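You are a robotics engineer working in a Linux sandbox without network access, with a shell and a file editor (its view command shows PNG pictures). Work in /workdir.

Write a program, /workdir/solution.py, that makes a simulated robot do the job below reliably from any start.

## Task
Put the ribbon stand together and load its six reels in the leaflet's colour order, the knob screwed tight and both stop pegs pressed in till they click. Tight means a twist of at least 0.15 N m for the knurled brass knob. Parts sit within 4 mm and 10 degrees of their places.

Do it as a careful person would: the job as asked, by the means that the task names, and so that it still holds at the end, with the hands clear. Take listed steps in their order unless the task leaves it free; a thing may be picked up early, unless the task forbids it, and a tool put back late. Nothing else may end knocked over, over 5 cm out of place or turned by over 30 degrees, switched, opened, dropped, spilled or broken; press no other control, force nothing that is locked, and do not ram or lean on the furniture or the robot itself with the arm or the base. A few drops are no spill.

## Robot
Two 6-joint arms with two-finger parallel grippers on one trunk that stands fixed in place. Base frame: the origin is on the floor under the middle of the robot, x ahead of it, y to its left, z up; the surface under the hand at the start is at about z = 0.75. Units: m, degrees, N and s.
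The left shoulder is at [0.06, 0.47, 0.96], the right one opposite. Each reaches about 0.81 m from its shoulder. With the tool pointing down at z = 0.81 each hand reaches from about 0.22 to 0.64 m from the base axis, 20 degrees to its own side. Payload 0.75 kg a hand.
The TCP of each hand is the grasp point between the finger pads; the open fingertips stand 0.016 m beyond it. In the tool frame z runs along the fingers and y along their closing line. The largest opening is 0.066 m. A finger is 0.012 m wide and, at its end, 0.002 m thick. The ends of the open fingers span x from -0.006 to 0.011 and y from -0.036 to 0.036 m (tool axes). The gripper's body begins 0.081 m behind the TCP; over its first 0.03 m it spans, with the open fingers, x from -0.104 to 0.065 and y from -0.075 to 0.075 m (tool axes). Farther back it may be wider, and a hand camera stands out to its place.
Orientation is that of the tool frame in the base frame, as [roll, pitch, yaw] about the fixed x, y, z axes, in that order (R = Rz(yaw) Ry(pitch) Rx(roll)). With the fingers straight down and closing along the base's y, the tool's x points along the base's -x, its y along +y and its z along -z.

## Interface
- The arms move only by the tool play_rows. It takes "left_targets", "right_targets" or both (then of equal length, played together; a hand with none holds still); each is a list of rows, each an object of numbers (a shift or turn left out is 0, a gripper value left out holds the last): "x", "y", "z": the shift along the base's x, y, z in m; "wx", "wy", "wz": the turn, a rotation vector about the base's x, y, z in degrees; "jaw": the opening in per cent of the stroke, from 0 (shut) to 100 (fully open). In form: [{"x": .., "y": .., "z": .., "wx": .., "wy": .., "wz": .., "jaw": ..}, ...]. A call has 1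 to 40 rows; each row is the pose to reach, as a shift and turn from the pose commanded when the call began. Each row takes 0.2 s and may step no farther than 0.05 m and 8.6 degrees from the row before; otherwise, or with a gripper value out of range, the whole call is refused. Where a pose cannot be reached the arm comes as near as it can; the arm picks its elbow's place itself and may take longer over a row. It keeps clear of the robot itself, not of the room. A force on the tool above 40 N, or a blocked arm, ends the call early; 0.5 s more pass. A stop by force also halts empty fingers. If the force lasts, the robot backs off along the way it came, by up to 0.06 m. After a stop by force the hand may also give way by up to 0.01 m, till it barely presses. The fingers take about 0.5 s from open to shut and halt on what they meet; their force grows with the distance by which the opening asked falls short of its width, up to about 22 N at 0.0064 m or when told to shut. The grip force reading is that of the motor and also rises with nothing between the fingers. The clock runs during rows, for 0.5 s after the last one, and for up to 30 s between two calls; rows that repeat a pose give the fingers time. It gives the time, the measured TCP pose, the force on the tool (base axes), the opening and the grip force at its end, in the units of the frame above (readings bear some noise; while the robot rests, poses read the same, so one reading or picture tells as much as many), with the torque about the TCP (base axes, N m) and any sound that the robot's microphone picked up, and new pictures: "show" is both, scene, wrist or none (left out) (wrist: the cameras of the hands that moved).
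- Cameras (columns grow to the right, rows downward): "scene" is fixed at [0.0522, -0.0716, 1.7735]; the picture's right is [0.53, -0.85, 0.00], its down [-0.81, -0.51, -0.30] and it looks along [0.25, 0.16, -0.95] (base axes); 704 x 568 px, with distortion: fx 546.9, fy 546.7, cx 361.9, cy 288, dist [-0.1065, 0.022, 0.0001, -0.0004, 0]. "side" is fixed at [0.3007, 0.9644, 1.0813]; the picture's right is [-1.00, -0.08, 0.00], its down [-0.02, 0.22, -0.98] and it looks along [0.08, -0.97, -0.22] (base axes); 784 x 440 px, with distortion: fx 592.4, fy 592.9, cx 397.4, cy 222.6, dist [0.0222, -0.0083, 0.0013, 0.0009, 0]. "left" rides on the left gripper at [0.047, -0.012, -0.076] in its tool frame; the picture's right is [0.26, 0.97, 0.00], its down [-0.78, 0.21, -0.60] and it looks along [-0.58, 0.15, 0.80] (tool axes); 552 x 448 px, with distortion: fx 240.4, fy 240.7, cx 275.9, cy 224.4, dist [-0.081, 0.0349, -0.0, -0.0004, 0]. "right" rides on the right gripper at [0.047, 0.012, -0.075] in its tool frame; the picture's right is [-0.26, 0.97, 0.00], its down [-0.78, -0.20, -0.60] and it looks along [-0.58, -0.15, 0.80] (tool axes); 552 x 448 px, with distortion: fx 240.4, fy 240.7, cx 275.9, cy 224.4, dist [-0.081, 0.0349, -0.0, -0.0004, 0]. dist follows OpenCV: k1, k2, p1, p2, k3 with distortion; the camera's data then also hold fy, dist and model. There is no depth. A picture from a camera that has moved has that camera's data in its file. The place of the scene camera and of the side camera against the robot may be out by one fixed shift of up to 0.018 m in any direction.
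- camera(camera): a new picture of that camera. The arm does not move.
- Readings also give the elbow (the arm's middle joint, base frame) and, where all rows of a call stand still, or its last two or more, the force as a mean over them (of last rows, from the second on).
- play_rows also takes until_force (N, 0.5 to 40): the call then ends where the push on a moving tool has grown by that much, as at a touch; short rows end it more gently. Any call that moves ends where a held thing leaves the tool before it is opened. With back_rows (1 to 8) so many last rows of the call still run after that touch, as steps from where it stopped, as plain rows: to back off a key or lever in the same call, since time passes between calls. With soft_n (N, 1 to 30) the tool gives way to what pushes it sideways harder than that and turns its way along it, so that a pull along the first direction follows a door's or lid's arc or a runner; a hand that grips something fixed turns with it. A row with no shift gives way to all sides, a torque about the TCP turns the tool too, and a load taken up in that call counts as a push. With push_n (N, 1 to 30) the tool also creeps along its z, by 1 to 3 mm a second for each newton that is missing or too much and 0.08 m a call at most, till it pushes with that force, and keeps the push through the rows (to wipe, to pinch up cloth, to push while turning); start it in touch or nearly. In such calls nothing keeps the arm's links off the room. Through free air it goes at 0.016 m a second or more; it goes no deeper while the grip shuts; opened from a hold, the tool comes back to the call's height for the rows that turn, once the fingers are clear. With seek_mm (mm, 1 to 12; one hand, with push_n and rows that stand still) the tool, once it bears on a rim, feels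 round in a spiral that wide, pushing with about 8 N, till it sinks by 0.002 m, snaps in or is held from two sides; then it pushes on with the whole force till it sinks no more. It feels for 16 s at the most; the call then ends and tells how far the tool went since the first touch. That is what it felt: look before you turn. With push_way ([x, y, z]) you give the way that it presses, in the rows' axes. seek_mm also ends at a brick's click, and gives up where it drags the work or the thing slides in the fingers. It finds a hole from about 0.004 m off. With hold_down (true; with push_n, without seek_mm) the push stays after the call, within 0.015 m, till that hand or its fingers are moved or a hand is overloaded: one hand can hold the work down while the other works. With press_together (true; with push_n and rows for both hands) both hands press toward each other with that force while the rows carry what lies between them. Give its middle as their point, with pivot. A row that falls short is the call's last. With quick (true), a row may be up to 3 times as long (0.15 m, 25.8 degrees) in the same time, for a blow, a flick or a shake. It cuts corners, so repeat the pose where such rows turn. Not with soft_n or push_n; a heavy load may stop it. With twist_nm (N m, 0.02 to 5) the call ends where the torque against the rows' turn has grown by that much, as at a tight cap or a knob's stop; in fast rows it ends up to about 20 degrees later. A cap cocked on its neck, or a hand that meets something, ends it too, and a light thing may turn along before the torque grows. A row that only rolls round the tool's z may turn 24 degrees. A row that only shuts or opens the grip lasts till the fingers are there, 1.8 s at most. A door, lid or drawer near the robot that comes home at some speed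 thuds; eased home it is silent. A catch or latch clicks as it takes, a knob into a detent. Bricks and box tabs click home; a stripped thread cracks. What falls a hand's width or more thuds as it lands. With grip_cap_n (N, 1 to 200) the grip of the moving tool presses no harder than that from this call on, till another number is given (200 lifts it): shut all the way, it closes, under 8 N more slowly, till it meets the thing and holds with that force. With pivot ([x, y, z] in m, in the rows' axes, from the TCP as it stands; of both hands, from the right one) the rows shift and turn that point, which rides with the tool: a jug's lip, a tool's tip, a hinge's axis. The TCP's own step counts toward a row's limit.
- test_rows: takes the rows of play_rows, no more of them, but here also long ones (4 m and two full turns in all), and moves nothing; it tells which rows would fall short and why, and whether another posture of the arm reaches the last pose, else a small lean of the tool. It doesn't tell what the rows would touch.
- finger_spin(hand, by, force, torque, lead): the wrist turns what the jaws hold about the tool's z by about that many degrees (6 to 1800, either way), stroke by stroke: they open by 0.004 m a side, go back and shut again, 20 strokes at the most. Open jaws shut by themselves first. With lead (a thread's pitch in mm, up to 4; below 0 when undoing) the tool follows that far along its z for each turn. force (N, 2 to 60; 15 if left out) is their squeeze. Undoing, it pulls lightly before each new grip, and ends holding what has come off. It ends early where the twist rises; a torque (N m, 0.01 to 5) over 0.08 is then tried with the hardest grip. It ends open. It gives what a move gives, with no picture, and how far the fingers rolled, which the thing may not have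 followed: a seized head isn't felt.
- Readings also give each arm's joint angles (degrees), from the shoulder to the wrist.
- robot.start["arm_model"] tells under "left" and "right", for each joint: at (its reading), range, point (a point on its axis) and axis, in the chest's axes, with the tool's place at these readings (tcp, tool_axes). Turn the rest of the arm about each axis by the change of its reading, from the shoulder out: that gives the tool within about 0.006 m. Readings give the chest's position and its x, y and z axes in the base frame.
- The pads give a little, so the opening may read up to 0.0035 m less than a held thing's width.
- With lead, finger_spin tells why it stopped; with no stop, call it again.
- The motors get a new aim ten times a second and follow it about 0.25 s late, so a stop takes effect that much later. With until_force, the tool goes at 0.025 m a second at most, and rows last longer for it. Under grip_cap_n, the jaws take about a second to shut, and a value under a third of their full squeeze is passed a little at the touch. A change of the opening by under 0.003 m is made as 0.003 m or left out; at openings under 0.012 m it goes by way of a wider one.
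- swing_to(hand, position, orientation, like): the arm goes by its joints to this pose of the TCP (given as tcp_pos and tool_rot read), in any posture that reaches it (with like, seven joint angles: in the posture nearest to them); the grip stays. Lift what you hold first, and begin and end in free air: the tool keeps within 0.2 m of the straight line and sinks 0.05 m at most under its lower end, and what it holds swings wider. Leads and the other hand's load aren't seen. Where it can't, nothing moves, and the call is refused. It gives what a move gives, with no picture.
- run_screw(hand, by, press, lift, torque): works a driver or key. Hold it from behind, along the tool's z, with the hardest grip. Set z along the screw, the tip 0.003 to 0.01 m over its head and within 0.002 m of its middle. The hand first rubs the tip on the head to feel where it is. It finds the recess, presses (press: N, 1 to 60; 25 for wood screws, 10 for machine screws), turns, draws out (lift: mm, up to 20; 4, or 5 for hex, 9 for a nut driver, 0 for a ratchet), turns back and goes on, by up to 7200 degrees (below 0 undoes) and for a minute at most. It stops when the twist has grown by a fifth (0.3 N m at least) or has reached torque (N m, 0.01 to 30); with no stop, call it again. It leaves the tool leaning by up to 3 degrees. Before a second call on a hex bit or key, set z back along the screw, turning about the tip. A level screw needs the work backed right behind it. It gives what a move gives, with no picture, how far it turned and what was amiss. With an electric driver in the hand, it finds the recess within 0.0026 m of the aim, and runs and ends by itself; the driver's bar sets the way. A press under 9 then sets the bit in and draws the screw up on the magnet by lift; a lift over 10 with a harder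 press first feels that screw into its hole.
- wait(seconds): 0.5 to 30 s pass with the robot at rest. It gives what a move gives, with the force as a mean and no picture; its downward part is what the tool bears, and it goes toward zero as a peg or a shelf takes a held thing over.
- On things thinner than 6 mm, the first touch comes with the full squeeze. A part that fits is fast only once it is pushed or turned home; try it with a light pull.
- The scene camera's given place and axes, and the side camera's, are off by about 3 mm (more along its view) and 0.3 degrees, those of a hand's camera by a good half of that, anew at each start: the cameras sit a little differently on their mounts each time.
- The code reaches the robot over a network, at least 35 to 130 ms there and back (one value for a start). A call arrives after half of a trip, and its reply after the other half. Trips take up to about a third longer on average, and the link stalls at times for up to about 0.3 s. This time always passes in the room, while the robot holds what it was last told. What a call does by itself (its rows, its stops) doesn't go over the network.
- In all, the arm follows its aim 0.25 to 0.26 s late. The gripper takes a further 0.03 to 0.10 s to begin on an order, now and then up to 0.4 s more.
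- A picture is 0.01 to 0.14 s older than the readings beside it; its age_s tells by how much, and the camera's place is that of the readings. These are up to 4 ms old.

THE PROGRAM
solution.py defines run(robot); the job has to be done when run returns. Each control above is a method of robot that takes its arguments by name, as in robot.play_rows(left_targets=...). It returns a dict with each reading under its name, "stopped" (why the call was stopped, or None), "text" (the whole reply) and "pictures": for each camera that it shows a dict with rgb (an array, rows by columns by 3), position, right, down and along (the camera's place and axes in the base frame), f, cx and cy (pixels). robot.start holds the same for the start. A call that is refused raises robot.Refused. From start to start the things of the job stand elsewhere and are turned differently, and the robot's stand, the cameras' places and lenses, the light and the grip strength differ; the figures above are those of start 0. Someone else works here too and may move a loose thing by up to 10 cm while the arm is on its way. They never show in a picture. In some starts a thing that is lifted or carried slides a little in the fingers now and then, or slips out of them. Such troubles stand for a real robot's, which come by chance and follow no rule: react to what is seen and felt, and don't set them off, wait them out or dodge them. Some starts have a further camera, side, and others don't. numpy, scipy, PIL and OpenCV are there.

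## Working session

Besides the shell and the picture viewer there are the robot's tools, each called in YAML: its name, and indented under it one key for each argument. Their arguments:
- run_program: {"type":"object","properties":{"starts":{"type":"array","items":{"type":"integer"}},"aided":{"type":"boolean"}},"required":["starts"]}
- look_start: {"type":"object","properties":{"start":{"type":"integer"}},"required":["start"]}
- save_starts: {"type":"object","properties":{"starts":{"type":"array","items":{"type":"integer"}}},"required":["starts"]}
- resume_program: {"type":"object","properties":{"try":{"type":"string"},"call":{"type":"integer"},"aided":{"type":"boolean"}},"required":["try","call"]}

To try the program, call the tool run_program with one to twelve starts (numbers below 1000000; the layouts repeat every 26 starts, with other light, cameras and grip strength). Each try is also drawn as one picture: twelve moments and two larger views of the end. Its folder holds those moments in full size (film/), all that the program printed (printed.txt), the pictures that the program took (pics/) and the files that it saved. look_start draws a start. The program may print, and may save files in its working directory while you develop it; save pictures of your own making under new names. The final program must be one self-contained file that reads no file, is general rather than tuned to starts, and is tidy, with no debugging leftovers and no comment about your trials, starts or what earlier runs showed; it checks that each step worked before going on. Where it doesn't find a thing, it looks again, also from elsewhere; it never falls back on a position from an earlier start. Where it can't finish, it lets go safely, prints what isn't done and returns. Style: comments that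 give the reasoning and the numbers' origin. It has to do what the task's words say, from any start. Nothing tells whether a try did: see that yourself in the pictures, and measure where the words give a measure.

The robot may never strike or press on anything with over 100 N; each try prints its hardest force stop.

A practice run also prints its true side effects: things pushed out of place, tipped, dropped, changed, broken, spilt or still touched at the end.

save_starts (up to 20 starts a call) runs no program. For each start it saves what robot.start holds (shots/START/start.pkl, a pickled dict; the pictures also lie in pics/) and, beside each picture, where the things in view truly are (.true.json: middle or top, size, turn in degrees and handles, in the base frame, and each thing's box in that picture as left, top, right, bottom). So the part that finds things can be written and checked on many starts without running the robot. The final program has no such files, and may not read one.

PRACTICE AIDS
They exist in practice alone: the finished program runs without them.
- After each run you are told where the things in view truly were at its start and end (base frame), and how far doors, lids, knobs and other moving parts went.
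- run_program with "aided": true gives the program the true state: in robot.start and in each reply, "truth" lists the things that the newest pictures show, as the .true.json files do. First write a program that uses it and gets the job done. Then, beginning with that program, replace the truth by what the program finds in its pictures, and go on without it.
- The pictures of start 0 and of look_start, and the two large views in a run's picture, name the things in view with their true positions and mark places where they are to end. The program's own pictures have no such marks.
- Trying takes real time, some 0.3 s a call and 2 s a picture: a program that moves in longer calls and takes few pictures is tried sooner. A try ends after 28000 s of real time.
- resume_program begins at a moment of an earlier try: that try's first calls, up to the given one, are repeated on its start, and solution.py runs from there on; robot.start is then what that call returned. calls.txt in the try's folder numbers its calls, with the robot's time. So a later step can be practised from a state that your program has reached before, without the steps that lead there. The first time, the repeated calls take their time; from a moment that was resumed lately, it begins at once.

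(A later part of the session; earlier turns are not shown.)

```bash
cd /workdir; cat src/i_job.py src/z_main.py
```

```text
# ---------------------------------------------------------------------------
# The job, in the leaflet's steps. Each step may be begun again after trouble.
# ---------------------------------------------------------------------------
Step = namedtuple("Step", "name way work")
PUSHING_TIP = vec(0.0094, 0, 0.016)     # the fingertips' edge that leads when the tilted hand pushes a reel
PRESSING_TIP = vec(-0.0004, 0, 0.016)   # and their other edge, which is then the lowest
REEL_SAG = BORE_RADIUS - ROD_RADIUS     # a reel hangs on the bar
KNOB_HOLD = KNOB.rests[0].holds[0].part
# The knob's middle when 4 mm of the stud are inside it and its thread begins, and when it bears on the hub.
KNOB_PERCHED, KNOB_SEATED = STUD_TOP - 0.004 + KNOB_HEIGHT / 2, SEAT + HUB_HEIGHT + KNOB_HEIGHT / 2
KNOB_PITCH = 0.001
# A hole takes up a miss of about 1.5 mm, so a pin that misses is tried again that far to each side.
HOPS = [0.0015 * vec(x, y, 0) for x, y in ((0, 0), (1, 0), (-1, 0), (0, 1), (0, -1), (2, 0), (-2, 0),
                                          (1, 1), (-1, -1), (1, -1), (-1, 1))]
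TIGHT = 0.23        # N m: the 0.15 that the task asks, 0.06 for the wrist's own friction, and some to spare


class Job(Handler):
    def steps(self):
        order = self.cell.order
        steps = [Step("cross bar", BAR_WAY, self.fit_bar), Step("knob", KNOB_WAY, self.fit_knob)]
        for (k, place), end in product(enumerate(REEL_PLACES), (-1, 1)):
            reel = self.cell.reels[order[3 + k] if end > 0 else order[2 - k]]
            steps.append(Step(reel.name, reel_way(end, place), partial(self.load_reel, reel, end, place)))
        for name, end in (("first", -1), ("second", 1)):
            steps.append(Step(f"{name} stop peg", peg_way(end), partial(self.fit_peg, end)))
        return steps + [Step("checking the reels' places", peg_way(1), self.check_reels)]

    def sight(self, arm, reach, pivot):
        """Measure the held part and the stand in one picture, so that the arm's own error drops out."""
        cell, picture = self.cell, arm.look()
        if cell.held(arm) and not cell.measure_hold(arm, picture):
            cell.held(arm).askew = True
            raise Trouble(f"the {cell.held(arm).name} can't be made out in the fingers")
        cell.watch(picture, cell.stand, reach, pivot)
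        return picture

    def sight_end(self, arm, reach, end):
        """Like sight, and then go by the bar's end itself, which is nearer and what matters."""
        cell, bar, point = self.cell, self.cell.bar, vec(end * PEG_HOLE, 0, 0)
        picture = self.sight(arm, reach, point + BAR_AXIS * UP)
        bodies, axes = [(thing.shape, thing.pose) for thing in cell.known(bar)], bar.pose[:3, :3]
        # Only right over it does the hand see enough of the end to seek it along the bar.
        shifts = (0.0,) if reach > 0.01 else (0.0, -0.003, 0.003, -0.006, 0.006)
        spread = vec(0.1, 0.1, 0.3, 0.0015, 0.0015, 0.001)
        fit = max((fit_part(picture, bar.shape, shifted(bar.pose, shift * axes[:, 0]), spread, 0.0, bodies, axes)
                   for shift in shifts), key=lambda fit: fit.amount)
        if fit.share > bar.kind.share:
            cell.stand.put(shifted(cell.stand.pose, apply(fit.pose, point) - apply(bar.pose, point)))
        return picture

    def seen_on_stand(self, picture, part, guesses, spread):
        """Where the picture shows a part that sits on the stand, in the stand's axes."""
        stand = self.cell.stand
        fit = fit_thing(picture, part, guesses, spread, 0.0, self.cell.known(part), stand.pose[:3, :3])
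        if fit.share < part.kind.share:
            raise Trouble(f"the {part.name} can't be made out on the stand")
        return inv(stand.pose) @ fit.pose

    def best_hand(self, way):
        """The arm and the turn for going back to a part that is on the stand already."""
        options = [(*self.planner.best_turn(arm, way, way.kind.rests[0].holds[0].part), arm) for arm in self.cell.arms]
        _, end, arm = min(options, key=lambda option: option[0])
        return arm, end[:3, :3]

    def feel_in(self, arm, mouth, tip, beside):
        """Lower the held part's point `tip` 3 mm past the pose `mouth`, where a pin meets its hole.

        The part's distance from the camera is uncertain by 4 mm; a touch `beside` the mouth settles it.
        Gives a function that tells the tip's height over the mouth.
        """
        part = self.cell.held(arm)

        def tool(shift):
            return mouth @ pose(None, shift - tip) @ inv(part.local)

        def height():
            return (apply(part.pose, tip) - mouth[:3, 3])[2]

        # A picture can't tell well how a touch has tilted the part, so it gets one round for each grip.
        part.askew = True
        if not arm.feel(shifted(tool(0.007 * UP), beside), apply(part.local, tip), 0.012):
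            raise Trouble(f"the {part.name} does not meet the stand")
        sight_line = apply(part.pose, tip) - (arm.pose @ arm.mount)[:3, 3]
        part.put(shifted(part.pose, -height() / sight_line[2] * sight_line), arm)
        for shift in HOPS:
            arm.glide(shifted(arm.pose, (0.004 - height()) * UP), 0.003)
            arm.feel(tool(shift + 0.002 * UP), apply(part.local, tip), 0.006)
            # A hole may be snug: 6 N take a peg's pin only 2 to 5 mm in, but beside the hole they take it nowhere.
            for force in (6, 6, 9, 9):
                if height() < -0.003 or arm.press(apply(part.local, tip), force)[2] > -0.0005 and height() > -0.0015:
                    break
            if height() < -0.003:
                return height
        raise Trouble(f"the {part.name} does not go on")

    # -- Bar and knob -------------------------------------------------------
    def onto_stud(self, arm, turn, thickness):
        """Look at the stud from either side of the held part, and feel the part's hole onto it."""
        cell, stand, part = self.cell, self.cell.stand, self.cell.held(arm)
        top, underside = STUD_TOP * UP, -thickness / 2 * UP

        def tool(aside, up):
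            return stand.pose @ pose(turn, top) @ pose(None, (0, aside, up) - underside) @ inv(part.local)

        cell.move(arm, tool(0, 0.03))
        arm.way_out = arm.pose
        self.sight(arm, 0.02, top)
        peeks = []
        for aside in (PEEK, -PEEK):
            arm.glide(tool(aside, 0.012))
            self.sight(arm, 0.004, top)
            peeks.append(stand.pose)
        stand.put(between(*peeks, 0.5))
        arm.way_out = tool(0, 0.03)
        mouth = stand.pose @ pose(turn, top)
        return self.feel_in(arm, mouth, underside, -0.007 * mouth[:3, 1])

    def fit_bar(self):
        cell, bar = self.cell, self.cell.bar
        if bar.carrier is cell.stand:
            return
        arm, turn = self.fetch(bar, BAR_WAY)
        height = self.onto_stud(arm, turn, HUB_HEIGHT)
        # Let go any higher, the bar cocks on the stud; so it is pressed onto its seat. If it lands on a cheek,
        # it is lifted a little and tried farther to one side, or turned.
        middle, across, seat = bar.local[:3, 3], cell.stand.pose[:3, 1], SEAT - STUD_TOP
        arm.glide(shifted(arm.pose, (seat - height()) * UP), 0.003)
        for aside, wiggle in ((0, 0), (-0.002, 0), (0.003, 0), (-0.001, 2.5), (0, -5)):
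            if aside or wiggle:
                arm.glide(turned(shifted(arm.pose, 0.003 * UP + aside * across), rot_z(wiggle), middle), 0.003)
            for force in (6, 6, 9, 12):
                if arm.press(middle, force)[2] > -0.0005 and height() < seat + 0.002:
                    break
            if height() < seat + 0.002:
                break
        arm.relax()
        self.sight(arm, 0.004, STUD_TOP * UP)
        # From above, heights read up to 4 mm too large; on top of the cheeks the bar would be 6 mm higher still.
        x, y, z = (inv(cell.stand.pose) @ bar.pose)[:3, 3]
        if math.hypot(x, y) > 0.003 or z > BAR_AXIS + 0.0055:
            raise Trouble("the cross bar does not reach its seat")
        bar.put(cell.stand.pose @ pose(None, BAR_AXIS * UP), cell.stand)
        self.let_go(arm, BAR.opening, arm.way_out)

    def fit_knob(self):
        cell, stand, knob = self.cell, self.cell.stand, self.cell.knob
        if knob.carrier is stand:
            arm, turn = self.best_hand(KNOB_WAY)
            cell.move(arm, stand.pose @ pose(turn, (STUD_TOP + 0.04) * UP) @ inv(KNOB_HOLD), KNOB.opening)
            arm.way_out = arm.pose
            self.sight(arm, 0.02, STUD_TOP * UP)
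        else:
            arm, turn = self.fetch(knob, KNOB_WAY)
            self.onto_stud(arm, turn, KNOB_HEIGHT)
            arm.relax()
            knob.put(stand.pose @ pose(None, KNOB_PERCHED * UP), stand)
            self.wind(arm)
        if not knob.firm:
            self.screw_knob(arm)
        self.let_go(arm, KNOB.opening, arm.way_out)
        # The bar had 2.5 degrees of play between the cheeks; now it is fast.
        picture = self.sight(arm, 0.01, STUD_TOP * UP)
        bar = self.seen_on_stand(picture, cell.bar, [cell.bar.pose], vec(0.2, 0.2, 2.0, 0.002, 0.002, 0.002))
        cell.bar.put(stand.pose @ pose(rot_z(bearing(bar[:3, 0])), BAR_AXIS * UP), stand)
        cell.bar.firm = True

    def screw_knob(self, arm):
        """A fingertip that catches on the hub could feign the stop, so two more grips must find the knob tight."""
        knob, stops = self.cell.knob, 0
        for _ in range(18):
            self.regrip(arm)
            stops = stops + 1 if (self.tighten if stops else self.wind)(arm) else 0
            if stops == 3:
                knob.local, knob.firm = pose(None, KNOB_SEATED * UP), True
                return
        raise Trouble("the knob does not come tight")

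    def regrip(self, arm):
        """Open, roll the wrist back to the start of its range, and shut again with the knob in the pads' middle."""
        knob = self.cell.knob
        arm.set_jaw(KNOB.opening)
        arm.roll(165 * SIDE[arm.hand] - arm.aim[5], 20)
        for _ in range(2):
            self.sight(arm, 0.01, STUD_TOP * UP)
            R = frame(-UP, arm.pose[:3, 0])
            T = pose(R, knob.pose[:3, 3] - R @ KNOB_HOLD[:3, 3])
            far = gap(arm.pose, T)[0] > 0.006
            arm.settle(T, within=0.001, tries=3)
            if not far:
                break
        arm.way_out = shifted(arm.pose, 0.04 * UP)
        arm.set_jaw(0.0)
        self.cell.check_grip(arm, knob)

    def wind(self, arm):
        """Turn the knob clockwise through the wrist's whole range; tells whether it has met the hub.

        The hand goes round the knob's axis, 4 mm off its own, and bears down a little, or the stand would walk.
        """
        knob, T, before, stopped = self.cell.knob, arm.pose, arm.q[5], False
        middle = (inv(T) @ knob.pose)[:3, 3] * (1, 0, 1)
        postures = [arm.posture(T @ turned(pose(None, KNOB_PITCH * turn / 360 * UP), rot_z(turn), middle))
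                    for turn in np.arange(7.0, 163.0 + SIDE[arm.hand] * before, 7.0)]
        postures = [q for q in postures if q is not None]
        while postures and not stopped:
            stopped = arm.play(arm.aims(postures[:23]), twist_nm=0.1, push_n=5)["stopped"]
            postures = postures[23:]
            self.cell.check_grip(arm, knob)
        arm.relax()
        knob.local = pose(None, max(KNOB_SEATED, knob.local[2, 3] - KNOB_PITCH * abs(arm.q[5] - before) / 360) * UP)
        return bool(stopped)

    def tighten(self, arm):
        """Turn on by 4 degrees at a time; tells whether the knob stands the twist that is asked.

        A stop on twist would turn the wrist back a little, and the knob with it. 8 N straight down
        keep the stand from turning, and the pads slip before anything can be harmed.
        """
        middle, firm = (inv(arm.pose) @ self.cell.knob.pose)[:3, 3] * (1, 0, 1), 0
        for _ in range(10):
            arm.press(middle, 8, arm.posture(arm.pose @ turned(np.eye(4), rot_z(4), middle)))
            firm += arm.torque[2] > TIGHT
            if firm == 2:
                break
        arm.relax()
        self.cell.check_grip(arm, self.cell.knob)
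        return firm > 0

    # -- Reels --------------------------------------------------------------
    def load_reel(self, reel, end, place):
        bar, way = self.cell.bar, reel_way(end, place)
        if reel.carrier is bar:
            held = REEL.rests[0].holds[0].part
            arm, turn = self.best_hand(way)
        else:
            arm, turn = self.fetch(reel, way)
            self.thread_reel(arm, turn, end)
            held = reel.local
            reel.put(bar.pose @ pose(turn, (0, 0, -REEL_SAG) + (inv(bar.pose) @ reel.pose)[:3, 3] * (1, 0, 0)), bar)
            arm.set_jaw(REEL.opening)
        self.push_reel(arm, reel, turn @ held[:3, :3].T, end, place)
        reel.firm = True

    def thread_reel(self, arm, turn, end):
        """The bar's chamfer takes up 2.8 mm. The reel goes on till its outer face is 11 mm past the bar's end."""
        cell, reel, tip = self.cell, self.cell.held(arm), vec(end * BAR_END, 0, BAR_AXIS)

        def tool(x, aside=np.zeros(3)):
            # In these pictures a reel seems 0.7 mm higher than it is.
            return cell.bar.pose @ pose(turn, (end * x, 0, 0.0007) + turn @ aside) @ inv(reel.local)

        cell.move(arm, tool(0.16))
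        arm.way_out = arm.pose
        self.sight(arm, 0.02, tip)
        # A hard shove would rock the stand and shift the reels on it, so the hand feels for the bar's end.
        for shift in HOPS[:7]:
            arm.glide(tool(0.134))
            self.sight(arm, 0.004, tip)
            if not arm.feel(tool(0.130, shift), reel.local[:3, 3], 0.010, -end * cell.bar.pose[:3, 0]):
                break
        else:
            raise Trouble(f"the {reel.name} does not find the bar's end")
        arm.glide(tool(0.090), 0.003)
        self.sight(arm, 0.004, tip)
        if norm((inv(cell.bar.pose) @ reel.pose)[:3, 3] - (end * 0.090, 0, 0)) > 0.005:
            raise Trouble(f"the {reel.name} does not go onto the bar")
        arm.relax()

    def push_reel(self, arm, reel, turn, end, place):
        """With the fingertips astride the bar, push the reel to its place; it can't be drawn back, so in stages."""
        cell, bar = self.cell, self.cell.bar
        along = end * bar.pose[:3, 0]

        def tool(x):
            """The hand that touches a reel whose middle is at x."""
            return bar.pose @ pose(turn, (end * (x + REEL_WIDTH / 2), 0, 0) - turn @ PUSHING_TIP)

        def put(x):
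            reel.local = pose(reel.local[:3, :3], (end * x, 0, -REEL_SAG))

        def measure():
            picture = self.sight(arm, 0.006, vec(end * place, 0, BAR_AXIS))
            guesses = [shifted(reel.pose, shift * along) for shift in (0.0, -0.004, 0.004, 0.008)]
            x = end * self.seen_on_stand(picture, reel, guesses, vec(2, 2, 2, 0.005, 0.0015, 0.0015))[0, 3]
            put(x)
            return x

        if arm.way_out is None:
            cell.move(arm, tool(0.125), 0.024)
            self.sight(arm, 0.02, vec(end * BAR_END, 0, BAR_AXIS))
        arm.way_out = tool(0.125)
        arm.glide(tool(end * reel.local[0, 3] + 0.015))
        arm.set_jaw(0.024)
        x = measure()
        if x > place + 0.002:
            goal = min(x - 0.001, place + 0.006)
            arm.glide(tool(goal), 0.004)
            put(goal)
            x = measure()
        # Once the fingertips touch the reel, it goes as far as they do.
        for _ in range(4):
            if x > place + 0.0015:
                arm.glide(shifted(arm.pose, (place + 0.0005 - x) * along), 0.002)
                put(place + 0.0005)
                x = measure()
        arm.withdraw()
        if x > place + 0.003:
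            raise Trouble(f"the {reel.name} stops {1000 * (x - place):.0f} mm short of its place")

    def check_reels(self):
        """Later work may have nudged a reel. One that is over 2.5 mm off its place is slid back."""
        cell = self.cell
        reels = [cell.reels[colour] for colour in cell.order]
        places = vec(*(-place for place in REEL_PLACES[::-1]), *REEL_PLACES)
        for _ in range(6):
            if len(cell.survey()) < len(reels):
                raise Trouble("not all reels are to be seen on the bar")
            misses = vec(*(reel.local[0, 3] for reel in reels)) - places
            if np.abs(misses).max() < 0.0025:
                return
            self.slide_reel(reels[np.abs(misses).argmax()], -misses[np.abs(misses).argmax()])
        raise Trouble("a reel does not stay in its place")

    def slide_reel(self, reel, shift):
        """Take a reel by its rim from above, and move it along the bar."""
        cell, bar = self.cell, self.cell.bar
        turns = np.array([tool_turn(*angles) for angles in product((0, 180), (0, 20, -20), (0, 25, -25))])
        tools = pose(turns, reel.local[:3, 3])[:, None] @ pose(None, [-GRIP, -GRIP - STANDOFF * UP])
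        obstacles = cell.obstacles(*self.planner.assembly())
        costs = np.array([arm.strain(bar.pose @ tools, STROKE, obstacles) for arm in cell.arms])
        which, best = np.unravel_index(costs.argmin(), costs.shape)
        arm, (tool, standoff) = cell.arms[which], tools[best]
        cell.move(arm, bar.pose @ standoff, STROKE)
        arm.way_out = arm.pose
        self.sight(arm, 0.02, apply(bar.local, reel.local[:3, 3]))
        arm.settle(bar.pose @ tool, way=arm.pose[:3, 2], within=0.001, tries=3)
        arm.set_jaw(0.0, 4)
        cell.check_grip(arm, reel)
        arm.glide(shifted(arm.pose, shift * bar.pose[:3, 0]), 0.002)
        arm.relax()
        reel.local[0, 3] += shift
        self.let_go(arm, STROKE, arm.pose @ pose(None, (0, 0, -STANDOFF)))

    # -- Pegs ---------------------------------------------------------------
    def fit_peg(self, end):
        cell, way = self.cell, peg_way(end)

        def cost(peg):
            return -np.inf if peg.carrier else self.planner.fetch(peg, way)[0] if peg.known else np.inf

        peg = next((peg for peg in cell.pegs if peg.carrier is cell.bar and end * peg.local[0, 3] > 0), None)
        if peg is None:
            peg = min((peg for peg in cell.pegs if peg.carrier is not cell.bar), key=cost)
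            self.start_peg(*self.fetch(peg, way), end)
        if not peg.firm:
            self.press_peg(peg, end)
        peg.put(cell.bar.pose @ pose(peg.local[:3, :3], (end * PEG_HOLE, 0, ROD_RADIUS + PEG_HEAD / 2)), cell.bar)

    def start_peg(self, arm, turn, end):
        """Feel the pin into its hole, and press it as hard as the pads bear."""
        cell, bar, peg = self.cell, self.cell.bar, self.cell.held(arm)
        hole = vec(end * PEG_HOLE, 0, ROD_RADIUS)

        def tool(out, up):
            return bar.pose @ pose(turn, hole + (end * out, 0, up) - PEG_TIP) @ inv(peg.local)

        cell.move(arm, tool(0.02, 0.015))
        arm.way_out = arm.pose
        self.sight_end(arm, 0.02, end)
        arm.settle(tool(0, 0.008), apply(peg.local, PEG_TIP), tries=2)
        arm.way_out = tool(0, 0.015)
        self.sight_end(arm, 0.004, end)
        height = self.feel_in(arm, bar.pose @ pose(turn, hole), PEG_TIP, 0.0045 * end * bar.pose[:3, 0])
        # Most pegs click at 11 to 14 N; from about 17 N on the pads slide down the head.
        with suppress(Trouble):
            peg.firm = self.press_home(arm, apply(peg.local, PEG_TIP), PEG_PIN + height(), 14)
        # The hand also sinks when the pin slides off the bar. But pads that have left the head must open
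        # wherever the pin is, since they may be on the bar's end, which is as thick.
        if not peg.firm and self.pads_on_head(arm, peg):
            if height() > -0.002 or norm((apply(inv(bar.pose) @ peg.pose, PEG_TIP) - hole)[:2]) > 0.004:
                raise Trouble("the stop peg has missed its hole")
        way_out = tool(0.03, 0.01)
        peg.put(bar.pose @ pose(turn, hole + max(height(), -PEG_PIN) * UP - PEG_TIP), bar)
        self.let_go(arm, PEG.opening, way_out)

    def pads_on_head(self, arm, peg):
        """Measure how far the held peg has slid up between the pads; tells whether they still have its head."""
        picture, before = arm.look(), peg.pose
        guesses = [shifted(before, slide * UP) for slide in np.arange(0.0, 0.022, 0.003)]
        peg.put(fit_thing(picture.showing(picture.rgb), peg, guesses, vec(0.1, 0.1, 0.1, 0.001, 0.001, 0.003), 0.0,
                          self.cell.known(peg)).pose, arm)
        return peg.pose[2, 3] - before[2, 3] < PEG_HEAD / 2 and arm.width > PEG.widths[0]

    def press_home(self, arm, tip, depth, most):
        """Press ever harder till it clicks, and tell whether it did. Going past `depth` or sideways is a slip."""
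        clicks, gone, force = self.cell.clicks, np.zeros(3), 8
        while self.cell.clicks == clicks and force <= most and norm(gone[:2]) < 0.0035 and -gone[2] < depth + 0.003:
            step = arm.press(tip, force)
            gone += step
            force += 3 * (step[2] > -0.0007)
        arm.relax()
        return self.cell.clicks > clicks

    def press_peg(self, peg, end):
        """Press on the head with the shut fingertips, which can push harder than the pads hold."""
        cell, bar = self.cell, self.cell.bar
        arm, turn = self.best_hand(peg_way(end))
        turn = turn @ PEG.rests[0].holds[1].part[:3, :3].T

        def tool(up):
            return bar.pose @ pose(turn, (end * PEG_HOLE, 0, ROD_RADIUS + PEG_HEAD + up) - turn @ PRESSING_TIP)

        cell.move(arm, tool(0.03), 0.0)
        arm.way_out = arm.pose
        self.sight_end(arm, 0.02, end)
        if not arm.feel(tool(PEG_PIN), PRESSING_TIP, PEG_PIN + 0.004):
            peg.lose()
            raise Trouble("the stop peg is not in its hole")
        # From 30 N on the stand might tip.
        peg.firm = self.press_home(arm, PRESSING_TIP, arm.pose[2, 3] - tool(-0.002)[2, 3], 26)
        arm.withdraw()
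        if not peg.firm:
            raise Trouble("the stop peg does not click")

    # -- Going through the steps --------------------------------------------
    def recover(self):
        """Take the hands back into free air; fingers that shouldn't hold anything open first."""
        for arm in self.cell.arms:
            if self.cell.held(arm):
                with suppress(Trouble):
                    self.cell.check_grip(arm)
            with suppress(Trouble):
                if arm.way_out is not None:
                    arm.relax()
                    if not self.cell.held(arm):
                        arm.set_jaw(arm.width + 0.012)
                    arm.withdraw()

    def attempt(self, name, work, tries=7):
        for _ in range(tries):
            try:
                return work()
            except Trouble as trouble:
                print(f"{name}: {trouble}")
                self.recover()
        raise Trouble(f"gave up at: {name}")

    def prepare(self, steps):
        """Look at the table afresh and see that the stand stands well for the steps that are left."""
        cell = self.cell
        cell.survey()
        cell.require(cell.stand)
        ways, bare = [step.way for step in steps], cell.bar.carrier is not cell.stand
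        # The bare stand is easily moved; later it stays where it is, unless the next step can hardly be done there.
        ahead, bearable = (ways, 4.0) if bare else (ways[:1], 20.0)
        awkward = self.planner.work_costs(cell.stand.pose[None], ahead)[0] > bearable
        for arm in cell.arms:
            part = cell.held(arm)
            needed = part and part.kind is steps[0].way.kind and (part.kind is not REEL or part.name == steps[0].name)
            if part and (awkward or not needed):
                self.set_down(arm)
                cell.survey()
        if awkward:
            self.place_stand([way for way in ways if way.kind in (BAR, KNOB)] + END_WAYS, 4.0)
        if bare and not any(map(cell.held, cell.arms)):
            self.clear_round_stand()

    def do(self, steps):
        self.prepare(steps)
        steps[0].work()

    def finish(self):
        """Lay down whatever a hand still holds, and take the hands clear."""
        for arm in self.cell.arms:
            if self.cell.held(arm):
                self.attempt("letting go", partial(self.set_down, arm), 3)
        for arm in self.cell.arms:
            self.attempt("parking", partial(self.cell.park, arm), 3)


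def run(robot):
    job, steps = Job(Cell(robot)), None
    try:
        job.attempt("finding the arms' errors", job.cell.calibrate, 3)
        job.attempt("reading the leaflet", job.cell.require, 2)
        steps = job.steps()
        while steps:
            job.attempt(steps[0].name, partial(job.do, steps))
            steps.pop(0)
    except Trouble as trouble:
        print(trouble)
    with suppress(Trouble):
        job.finish()
    if steps == []:
        print("Done: the stand is together, loaded and pegged.")
    else:
        print("Not done:", ", ".join(step.name for step in steps) if steps else "all of the job")
```

run_program:
  starts: [300,309,283,284,285,286]
  aided: true

```text
start 300: the program ran to its end; ended at 1123 s after 775 calls; force stops 0; side effects: none; picture: runs/058_start300/film.png
truly, at the start (base frame, m): ribbon stand base middle [0.413, 0.027, 0.82], turned -88.0 degrees; cross bar middle [0.23, 0.034, 0.758], turned -104.0 degrees; purple ribbon reel middle [0.305, 0.281, 0.762], turned 25.0 degrees; blue ribbon reel middle [0.445, 0.207, 0.762], turned -152.0 degrees; green ribbon reel middle [0.23, -0.153, 0.762], turned -104.0 degrees; yellow ribbon reel middle [0.466, 0.378, 0.762], turned 157.0 degrees; pink ribbon reel middle [0.367, -0.175, 0.762], turned -165.0 degrees; red ribbon reel middle [0.347, -0.263, 0.762], turned -92.0 degrees; knurled brass knob middle [0.253, 0.41, 0.758], turned 137.0 degrees; stop peg middle [0.293, -0.182, 0.756], turned 142.0 degrees; stop peg middle [0.436, -0.111, 0.756], turned -9.0 degrees; peg block middle [0.3, -0.025, 0.758], turned -90.0 degrees; ribbon stand leaflet middle [0.616, -0.042, 0.883], turned -96.0 degrees; spacer strip middle [0.32, -0.4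, 0.754], turned -88.0 degrees
truly, at the end (base frame, m): ribbon stand base middle [0.405, 0.056, 0.82], turned -94.0 degrees; cross bar middle [0.405, 0.056, 0.873], turned -94.0 degrees; purple ribbon reel middle [0.411, 0.137, 0.872], turned -4.0 degrees; blue ribbon reel middle [0.409, 0.11, 0.872], turned -4.0 degrees; green ribbon reel middle [0.407, 0.084, 0.872], turned -4.0 degrees; yellow ribbon reel middle [0.403, 0.028, 0.871], turned 171.0 degrees; pink ribbon reel middle [0.401, 0.004, 0.871], turned -4.0 degrees; red ribbon reel middle [0.399, -0.023, 0.871], turned 176.0 degrees; knurled brass knob middle [0.405, 0.056, 0.889], turned 44.0 degrees; stop peg middle [0.412, 0.16, 0.881], turned 79.0 degrees; stop peg middle [0.397, -0.047, 0.881], turned -85.0 degrees; teal t-shirt middle [0.363, 0.502, 0.772], its own corners (two of the hem, then the upper outer ends) [[0.311, 0.495, 0.755], [0.33, 0.503, 0.752], [0.4, 0.445, 0.751], [0.278, 0.58, 0.751]], the middle of its top edge [0.41, 0.546, 0.752], 23% lying open; spacer strip middle [0.32, -0.559, 0.754], turned -92.0 degrees; spacer strip middle [0.32, -0.506, 0.754], turned -89.0 degrees; white album page middle [0.495, -0.545, 0.77], turned -92.0 degrees; album back board middle [0.32, -0.7, 0.788], turned -90.0 degrees
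[774] Done: the stand is together, loaded and pegged.
calls 774 t 1122 cpu 83

start 309: the program ran to its end; ended at 1356 s after 936 calls; force stops 0; side effects: none; picture: runs/058_start309/film.png
truly, at the start (base frame, m): ribbon stand base middle [0.425, 0.09, 0.82], turned -91.0 degrees; cross bar middle [0.216, 0.118, 0.758], turned -101.0 degrees; purple ribbon reel middle [0.301, 0.185, 0.762], turned -126.0 degrees; blue ribbon reel middle [0.336, 0.401, 0.762], turned 145.0 degrees; green ribbon reel middle [0.488, -0.069, 0.762], turned -148.0 degrees; yellow ribbon reel middle [0.313, 0.294, 0.762], turned 117.0 degrees; pink ribbon reel middle [0.265, -0.122, 0.762], turned 19.0 degrees; red ribbon reel middle [0.447, -0.177, 0.762], turned -9.0 degrees; knurled brass knob middle [0.406, -0.067, 0.758], turned 24.0 degrees; stop peg middle [0.284, -0.056, 0.756], turned 158.0 degrees; stop peg middle [0.207, -0.198, 0.756], turned -86.0 degrees; peg block middle [0.3, 0.025, 0.758], turned -90.0 degrees; ribbon stand leaflet middle [0.65, 0.112, 0.883], turned -89.0 degrees; spacer strip middle [0.32, -0.35, 0.754], turned -88.0 degrees; spacer strip middle [0.32, -0.403, 0.754], turned -91.0 degrees; purple album page middle [0.495, -0.34, 0.77], turned -89.0 degrees
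truly, at the end (base frame, m): ribbon stand base middle [0.492, 0.156, 0.82], turned -93.0 degrees; cross bar middle [0.492, 0.156, 0.873], turned 86.0 degrees; purple ribbon reel middle [0.497, 0.236, 0.871], turned -4.0 degrees; blue ribbon reel middle [0.496, 0.211, 0.872], turned 176.0 degrees; green ribbon reel middle [0.494, 0.183, 0.871], turned -4.0 degrees; yellow ribbon reel middle [0.49, 0.128, 0.871], turned 176.0 degrees; pink ribbon reel middle [0.488, 0.102, 0.871], turned 176.0 degrees; red ribbon reel middle [0.487, 0.077, 0.871], turned -4.0 degrees; knurled brass knob middle [0.492, 0.156, 0.889], turned -172.0 degrees; stop peg middle [0.499, 0.26, 0.881], turned 83.0 degrees; stop peg middle [0.485, 0.052, 0.881], turned -84.0 degrees; teal t-shirt middle [0.363, 0.552, 0.772], its own corners (two of the hem, then the upper outer ends) [[0.311, 0.545, 0.755], [0.33, 0.553, 0.752], [0.4, 0.495, 0.751], [0.278, 0.63, 0.751]], the middle of its top edge [0.41, 0.596, 0.752], 23% lying open; album back board middle [0.32, -0.65, 0.788], turned -90.0 degrees; spacer strip middle [0.32, -0.509, 0.754], turned -92.0 degrees; spacer strip middle [0.32, -0.456, 0.754], turned -89.0 degrees; blue album page middle [0.495, -0.65, 0.77], turned -89.0 degrees
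[429] knob: the knob does not come tight
[921] slide blue reel -3.1 [-80.1 -51.4 -27.1  28.3  54.7  79.8]
[935] Done: the stand is together, loaded and pegged.
calls 935 t 1356 cpu 82

start 283: the program ran to its end; ended at 1369 s after 964 calls; force stops 1, the hardest at 40 N; side effects: none; picture: runs/058_start283/film.png
truly, at the start (base frame, m): ribbon stand base middle [0.425, 0.09, 0.82], turned -91.0 degrees; cross bar middle [0.216, 0.118, 0.758], turned -101.0 degrees; purple ribbon reel middle [0.301, 0.185, 0.762], turned -126.0 degrees; blue ribbon reel middle [0.336, 0.401, 0.762], turned 145.0 degrees; green ribbon reel middle [0.488, -0.069, 0.762], turned -148.0 degrees; yellow ribbon reel middle [0.313, 0.294, 0.762], turned 117.0 degrees; pink ribbon reel middle [0.265, -0.122, 0.762], turned 19.0 degrees; red ribbon reel middle [0.447, -0.177, 0.762], turned -9.0 degrees; knurled brass knob middle [0.406, -0.067, 0.758], turned 24.0 degrees; stop peg middle [0.284, -0.056, 0.756], turned 158.0 degrees; stop peg middle [0.207, -0.198, 0.756], turned -86.0 degrees; peg block middle [0.3, 0.025, 0.758], turned -90.0 degrees; spacer strip middle [0.32, -0.35, 0.754], turned -88.0 degrees; purple album page middle [0.495, -0.34, 0.77], turned -89.0 degrees; spacer strip middle [0.32, -0.403, 0.754], turned -91.0 degrees; ribbon stand leaflet middle [0.65, 0.112, 0.883], turned -89.0 degrees
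truly, at the end (base frame, m): ribbon stand base middle [0.431, 0.086, 0.82], turned -98.0 degrees; cross bar middle [0.43, 0.086, 0.873], turned 81.0 degrees; purple ribbon reel middle [0.442, 0.165, 0.871], turned -9.0 degrees; blue ribbon reel middle [0.439, 0.14, 0.871], turned 171.0 degrees; green ribbon reel middle [0.435, 0.113, 0.871], turned 13.0 degrees; yellow ribbon reel middle [0.426, 0.059, 0.872], turned 171.0 degrees; pink ribbon reel middle [0.422, 0.033, 0.872], turned 172.0 degrees; red ribbon reel middle [0.418, 0.005, 0.872], turned 171.0 degrees; knurled brass knob middle [0.431, 0.086, 0.889], turned -118.0 degrees; stop peg middle [0.446, 0.189, 0.881], turned 88.0 degrees; stop peg middle [0.415, -0.017, 0.881], turned -124.0 degrees; teal t-shirt middle [0.362, 0.552, 0.772], its own corners (two of the hem, then the upper outer ends) [[0.311, 0.545, 0.755], [0.33, 0.554, 0.752], [0.4, 0.495, 0.751], [0.278, 0.63, 0.751]], the middle of its top edge [0.41, 0.597, 0.752], 23% lying open; album back board middle [0.32, -0.65, 0.788], turned -90.0 degrees; spacer strip middle [0.32, -0.509, 0.754], turned -92.0 degrees; spacer strip middle [0.32, -0.456, 0.754], turned -89.0 degrees; blue album page middle [0.495, -0.65, 0.77], turned -88.0 degrees
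[870] second stop peg: the stop peg does not go on
[935] slide red reel 5.7 [-80.  -54.3 -27.5  26.9  51.8  75.3]
[949] slide pink reel 2.6 [-79.9 -54.1 -27.3  27.2  51.9  82. ]
[963] Done: the stand is together, loaded and pegged.
calls 963 t 1368 cpu 80

start 284: the program ran to its end; ended at 1076 s after 711 calls; force stops 0; side effects: none; picture: runs/058_start284/film.png
truly, at the start (base frame, m): ribbon stand base middle [0.498, 0.205, 0.82], turned 81.0 degrees; cross bar middle [0.264, 0.002, 0.758], turned -93.0 degrees; purple ribbon reel middle [0.366, 0.127, 0.762], turned -116.0 degrees; blue ribbon reel middle [0.56, 0.431, 0.762], turned -168.0 degrees; green ribbon reel middle [0.366, -0.107, 0.762], turned 96.0 degrees; yellow ribbon reel middle [0.329, 0.359, 0.762], turned 79.0 degrees; pink ribbon reel middle [0.545, -0.023, 0.762], turned -25.0 degrees; red ribbon reel middle [0.528, -0.123, 0.762], turned 174.0 degrees; knurled brass knob middle [0.413, 0.062, 0.758], turned -6.0 degrees; stop peg middle [0.47, 0.021, 0.756], turned 102.0 degrees; stop peg middle [0.438, -0.095, 0.756], turned 15.0 degrees; peg block middle [0.35, 0.025, 0.758], turned -90.0 degrees; spacer strip middle [0.37, -0.35, 0.754], turned -88.0 degrees; spacer strip middle [0.37, -0.403, 0.754], turned -91.0 degrees; purple album page middle [0.545, -0.34, 0.77], turned -89.0 degrees; spacer strip middle [0.37, -0.456, 0.754], turned -89.0 degrees
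truly, at the end (base frame, m): ribbon stand base middle [0.425, 0.298, 0.82], turned 64.0 degrees; cross bar middle [0.425, 0.298, 0.873], turned -115.0 degrees; purple ribbon reel middle [0.391, 0.225, 0.872], turned 155.0 degrees; blue ribbon reel middle [0.402, 0.249, 0.872], turned 155.0 degrees; green ribbon reel middle [0.413, 0.272, 0.872], turned -25.0 degrees; yellow ribbon reel middle [0.437, 0.323, 0.872], turned -25.0 degrees; pink ribbon reel middle [0.448, 0.347, 0.872], turned 155.0 degrees; red ribbon reel middle [0.459, 0.37, 0.872], turned 155.0 degrees; knurled brass knob middle [0.425, 0.298, 0.889], turned 16.0 degrees; stop peg middle [0.381, 0.204, 0.882], turned -120.0 degrees; stop peg middle [0.47, 0.392, 0.881], turned 57.0 degrees; teal t-shirt middle [0.413, 0.552, 0.772], its own corners (two of the hem, then the upper outer ends) [[0.361, 0.545, 0.755], [0.38, 0.553, 0.752], [0.45, 0.495, 0.751], [0.328, 0.63, 0.751]], the middle of its top edge [0.46, 0.596, 0.752], 23% lying open; album back board middle [0.37, -0.65, 0.788], turned -90.0 degrees; spacer strip middle [0.37, -0.509, 0.754], turned -92.0 degrees; spacer strip middle [0.37, -0.456, 0.754], turned -89.0 degrees; spacer strip middle [0.37, -0.403, 0.754], turned -91.0 degrees
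[467] purple reel: the purple reel is not where it was
[710] Done: the stand is together, loaded and pegged.
calls 710 t 1075 cpu 82

start 285: the program ran to its end; ended at 1198 s after 806 calls; force stops 0; side effects: none; picture: runs/058_start285/film.png
truly, at the start (base frame, m): ribbon stand base middle [0.506, 0.004, 0.82], turned 70.0 degrees; cross bar middle [0.237, 0.151, 0.758], turned -84.0 degrees; purple ribbon reel middle [0.32, 0.328, 0.762], turned -117.0 degrees; blue ribbon reel middle [0.36, 0.164, 0.762], turned 174.0 degrees; green ribbon reel middle [0.257, -0.042, 0.762], turned -143.0 degrees; yellow ribbon reel middle [0.498, 0.261, 0.762], turned 86.0 degrees; pink ribbon reel middle [0.372, -0.083, 0.762], turned -93.0 degrees; red ribbon reel middle [0.448, -0.157, 0.762], turned -92.0 degrees; knurled brass knob middle [0.398, 0.243, 0.758], turned 89.0 degrees; stop peg middle [0.547, -0.192, 0.756], turned -49.0 degrees; stop peg middle [0.343, -0.151, 0.756], turned 136.0 degrees; peg block middle [0.35, 0.025, 0.758], turned -90.0 degrees; spacer strip middle [0.37, -0.35, 0.754], turned -88.0 degrees; purple album page middle [0.545, -0.34, 0.77], turned -89.0 degrees; spacer strip middle [0.37, -0.403, 0.754], turned -91.0 degrees; spacer strip middle [0.37, -0.456, 0.754], turned -89.0 degrees
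truly, at the end (base frame, m): ribbon stand base middle [0.456, 0.093, 0.82], turned 79.0 degrees; cross bar middle [0.455, 0.093, 0.873], turned 78.0 degrees; purple ribbon reel middle [0.439, 0.015, 0.872], turned -12.0 degrees; blue ribbon reel middle [0.444, 0.04, 0.872], turned -12.0 degrees; green ribbon reel middle [0.449, 0.065, 0.872], turned -12.0 degrees; yellow ribbon reel middle [0.461, 0.12, 0.871], turned 30.0 degrees; pink ribbon reel middle [0.466, 0.145, 0.871], turned -12.0 degrees; red ribbon reel middle [0.472, 0.172, 0.871], turned 168.0 degrees; knurled brass knob middle [0.456, 0.093, 0.889], turned -67.0 degrees; stop peg middle [0.476, 0.195, 0.881], turned 68.0 degrees; stop peg middle [0.434, -0.009, 0.881], turned -107.0 degrees; teal t-shirt middle [0.412, 0.552, 0.772], its own corners (two of the hem, then the upper outer ends) [[0.361, 0.545, 0.755], [0.38, 0.554, 0.752], [0.45, 0.495, 0.751], [0.328, 0.63, 0.751]], the middle of its top edge [0.46, 0.597, 0.752], 23% lying open; album back board middle [0.37, -0.65, 0.788], turned -90.0 degrees; spacer strip middle [0.37, -0.509, 0.754], turned -92.0 degrees; spacer strip middle [0.37, -0.456, 0.754], turned -89.0 degrees; spacer strip middle [0.37, -0.403, 0.754], turned -91.0 degrees
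[805] Done: the stand is together, loaded and pegged.
calls 805 t 1197 cpu 82

start 286: the program ran to its end; ended at 1205 s after 775 calls; force stops 0; side effects: none; picture: runs/058_start286/film.png
truly, at the start (base frame, m): ribbon stand base middle [0.495, 0.116, 0.82], turned 77.0 degrees; cross bar middle [0.269, 0.06, 0.758], turned -83.0 degrees; purple ribbon reel middle [0.266, 0.238, 0.762], turned 24.0 degrees; blue ribbon reel middle [0.328, 0.352, 0.762], turned -144.0 degrees; green ribbon reel middle [0.439, -0.048, 0.762], turned 98.0 degrees; yellow ribbon reel middle [0.426, 0.286, 0.762], turned 48.0 degrees; pink ribbon reel middle [0.285, -0.155, 0.762], turned -135.0 degrees; red ribbon reel middle [0.614, -0.18, 0.762], turned -173.0 degrees; knurled brass knob middle [0.338, -0.075, 0.758], turned 79.0 degrees; stop peg middle [0.378, 0.145, 0.756], turned -35.0 degrees; stop peg middle [0.427, -0.214, 0.756], turned 11.0 degrees; peg block middle [0.35, 0.025, 0.758], turned -90.0 degrees; ribbon stand leaflet middle [0.707, 0.097, 0.883], turned -91.0 degrees; spacer strip middle [0.37, -0.35, 0.754], turned -88.0 degrees; spacer strip middle [0.37, -0.403, 0.754], turned -91.0 degrees; teal t-shirt middle [0.413, 0.552, 0.772], its own corners (two of the hem, then the upper outer ends) [[0.361, 0.545, 0.755], [0.38, 0.553, 0.752], [0.45, 0.495, 0.751], [0.328, 0.63, 0.751]], the middle of its top edge [0.46, 0.596, 0.752], 23% lying open
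truly, at the end (base frame, m): ribbon stand base middle [0.469, 0.134, 0.82], turned 87.0 degrees; cross bar middle [0.468, 0.134, 0.873], turned -92.0 degrees; purple ribbon reel middle [0.465, 0.053, 0.872], turned 178.0 degrees; blue ribbon reel middle [0.466, 0.08, 0.872], turned -2.0 degrees; green ribbon reel middle [0.467, 0.106, 0.872], turned -176.0 degrees; yellow ribbon reel middle [0.47, 0.162, 0.872], turned 178.0 degrees; pink ribbon reel middle [0.471, 0.187, 0.872], turned -2.0 degrees; red ribbon reel middle [0.472, 0.214, 0.872], turned 178.0 degrees; knurled brass knob middle [0.469, 0.134, 0.889], turned 65.0 degrees; stop peg middle [0.473, 0.238, 0.881], turned 81.0 degrees; stop peg middle [0.464, 0.03, 0.881], turned -84.0 degrees; teal t-shirt middle [0.413, 0.552, 0.772], its own corners (two of the hem, then the upper outer ends) [[0.361, 0.545, 0.755], [0.38, 0.553, 0.752], [0.45, 0.495, 0.751], [0.328, 0.63, 0.751]], the middle of its top edge [0.46, 0.596, 0.752], 23% lying open; album back board middle [0.37, -0.65, 0.788], turned -90.0 degrees; spacer strip middle [0.37, -0.509, 0.754], turned -92.0 degrees; spacer strip middle [0.37, -0.456, 0.754], turned -89.0 degrees; spacer strip middle [0.37, -0.403, 0.754], turned -91.0 degrees
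[774] Done: the stand is together, loaded and pegged.
calls 774 t 1204 cpu 91
```

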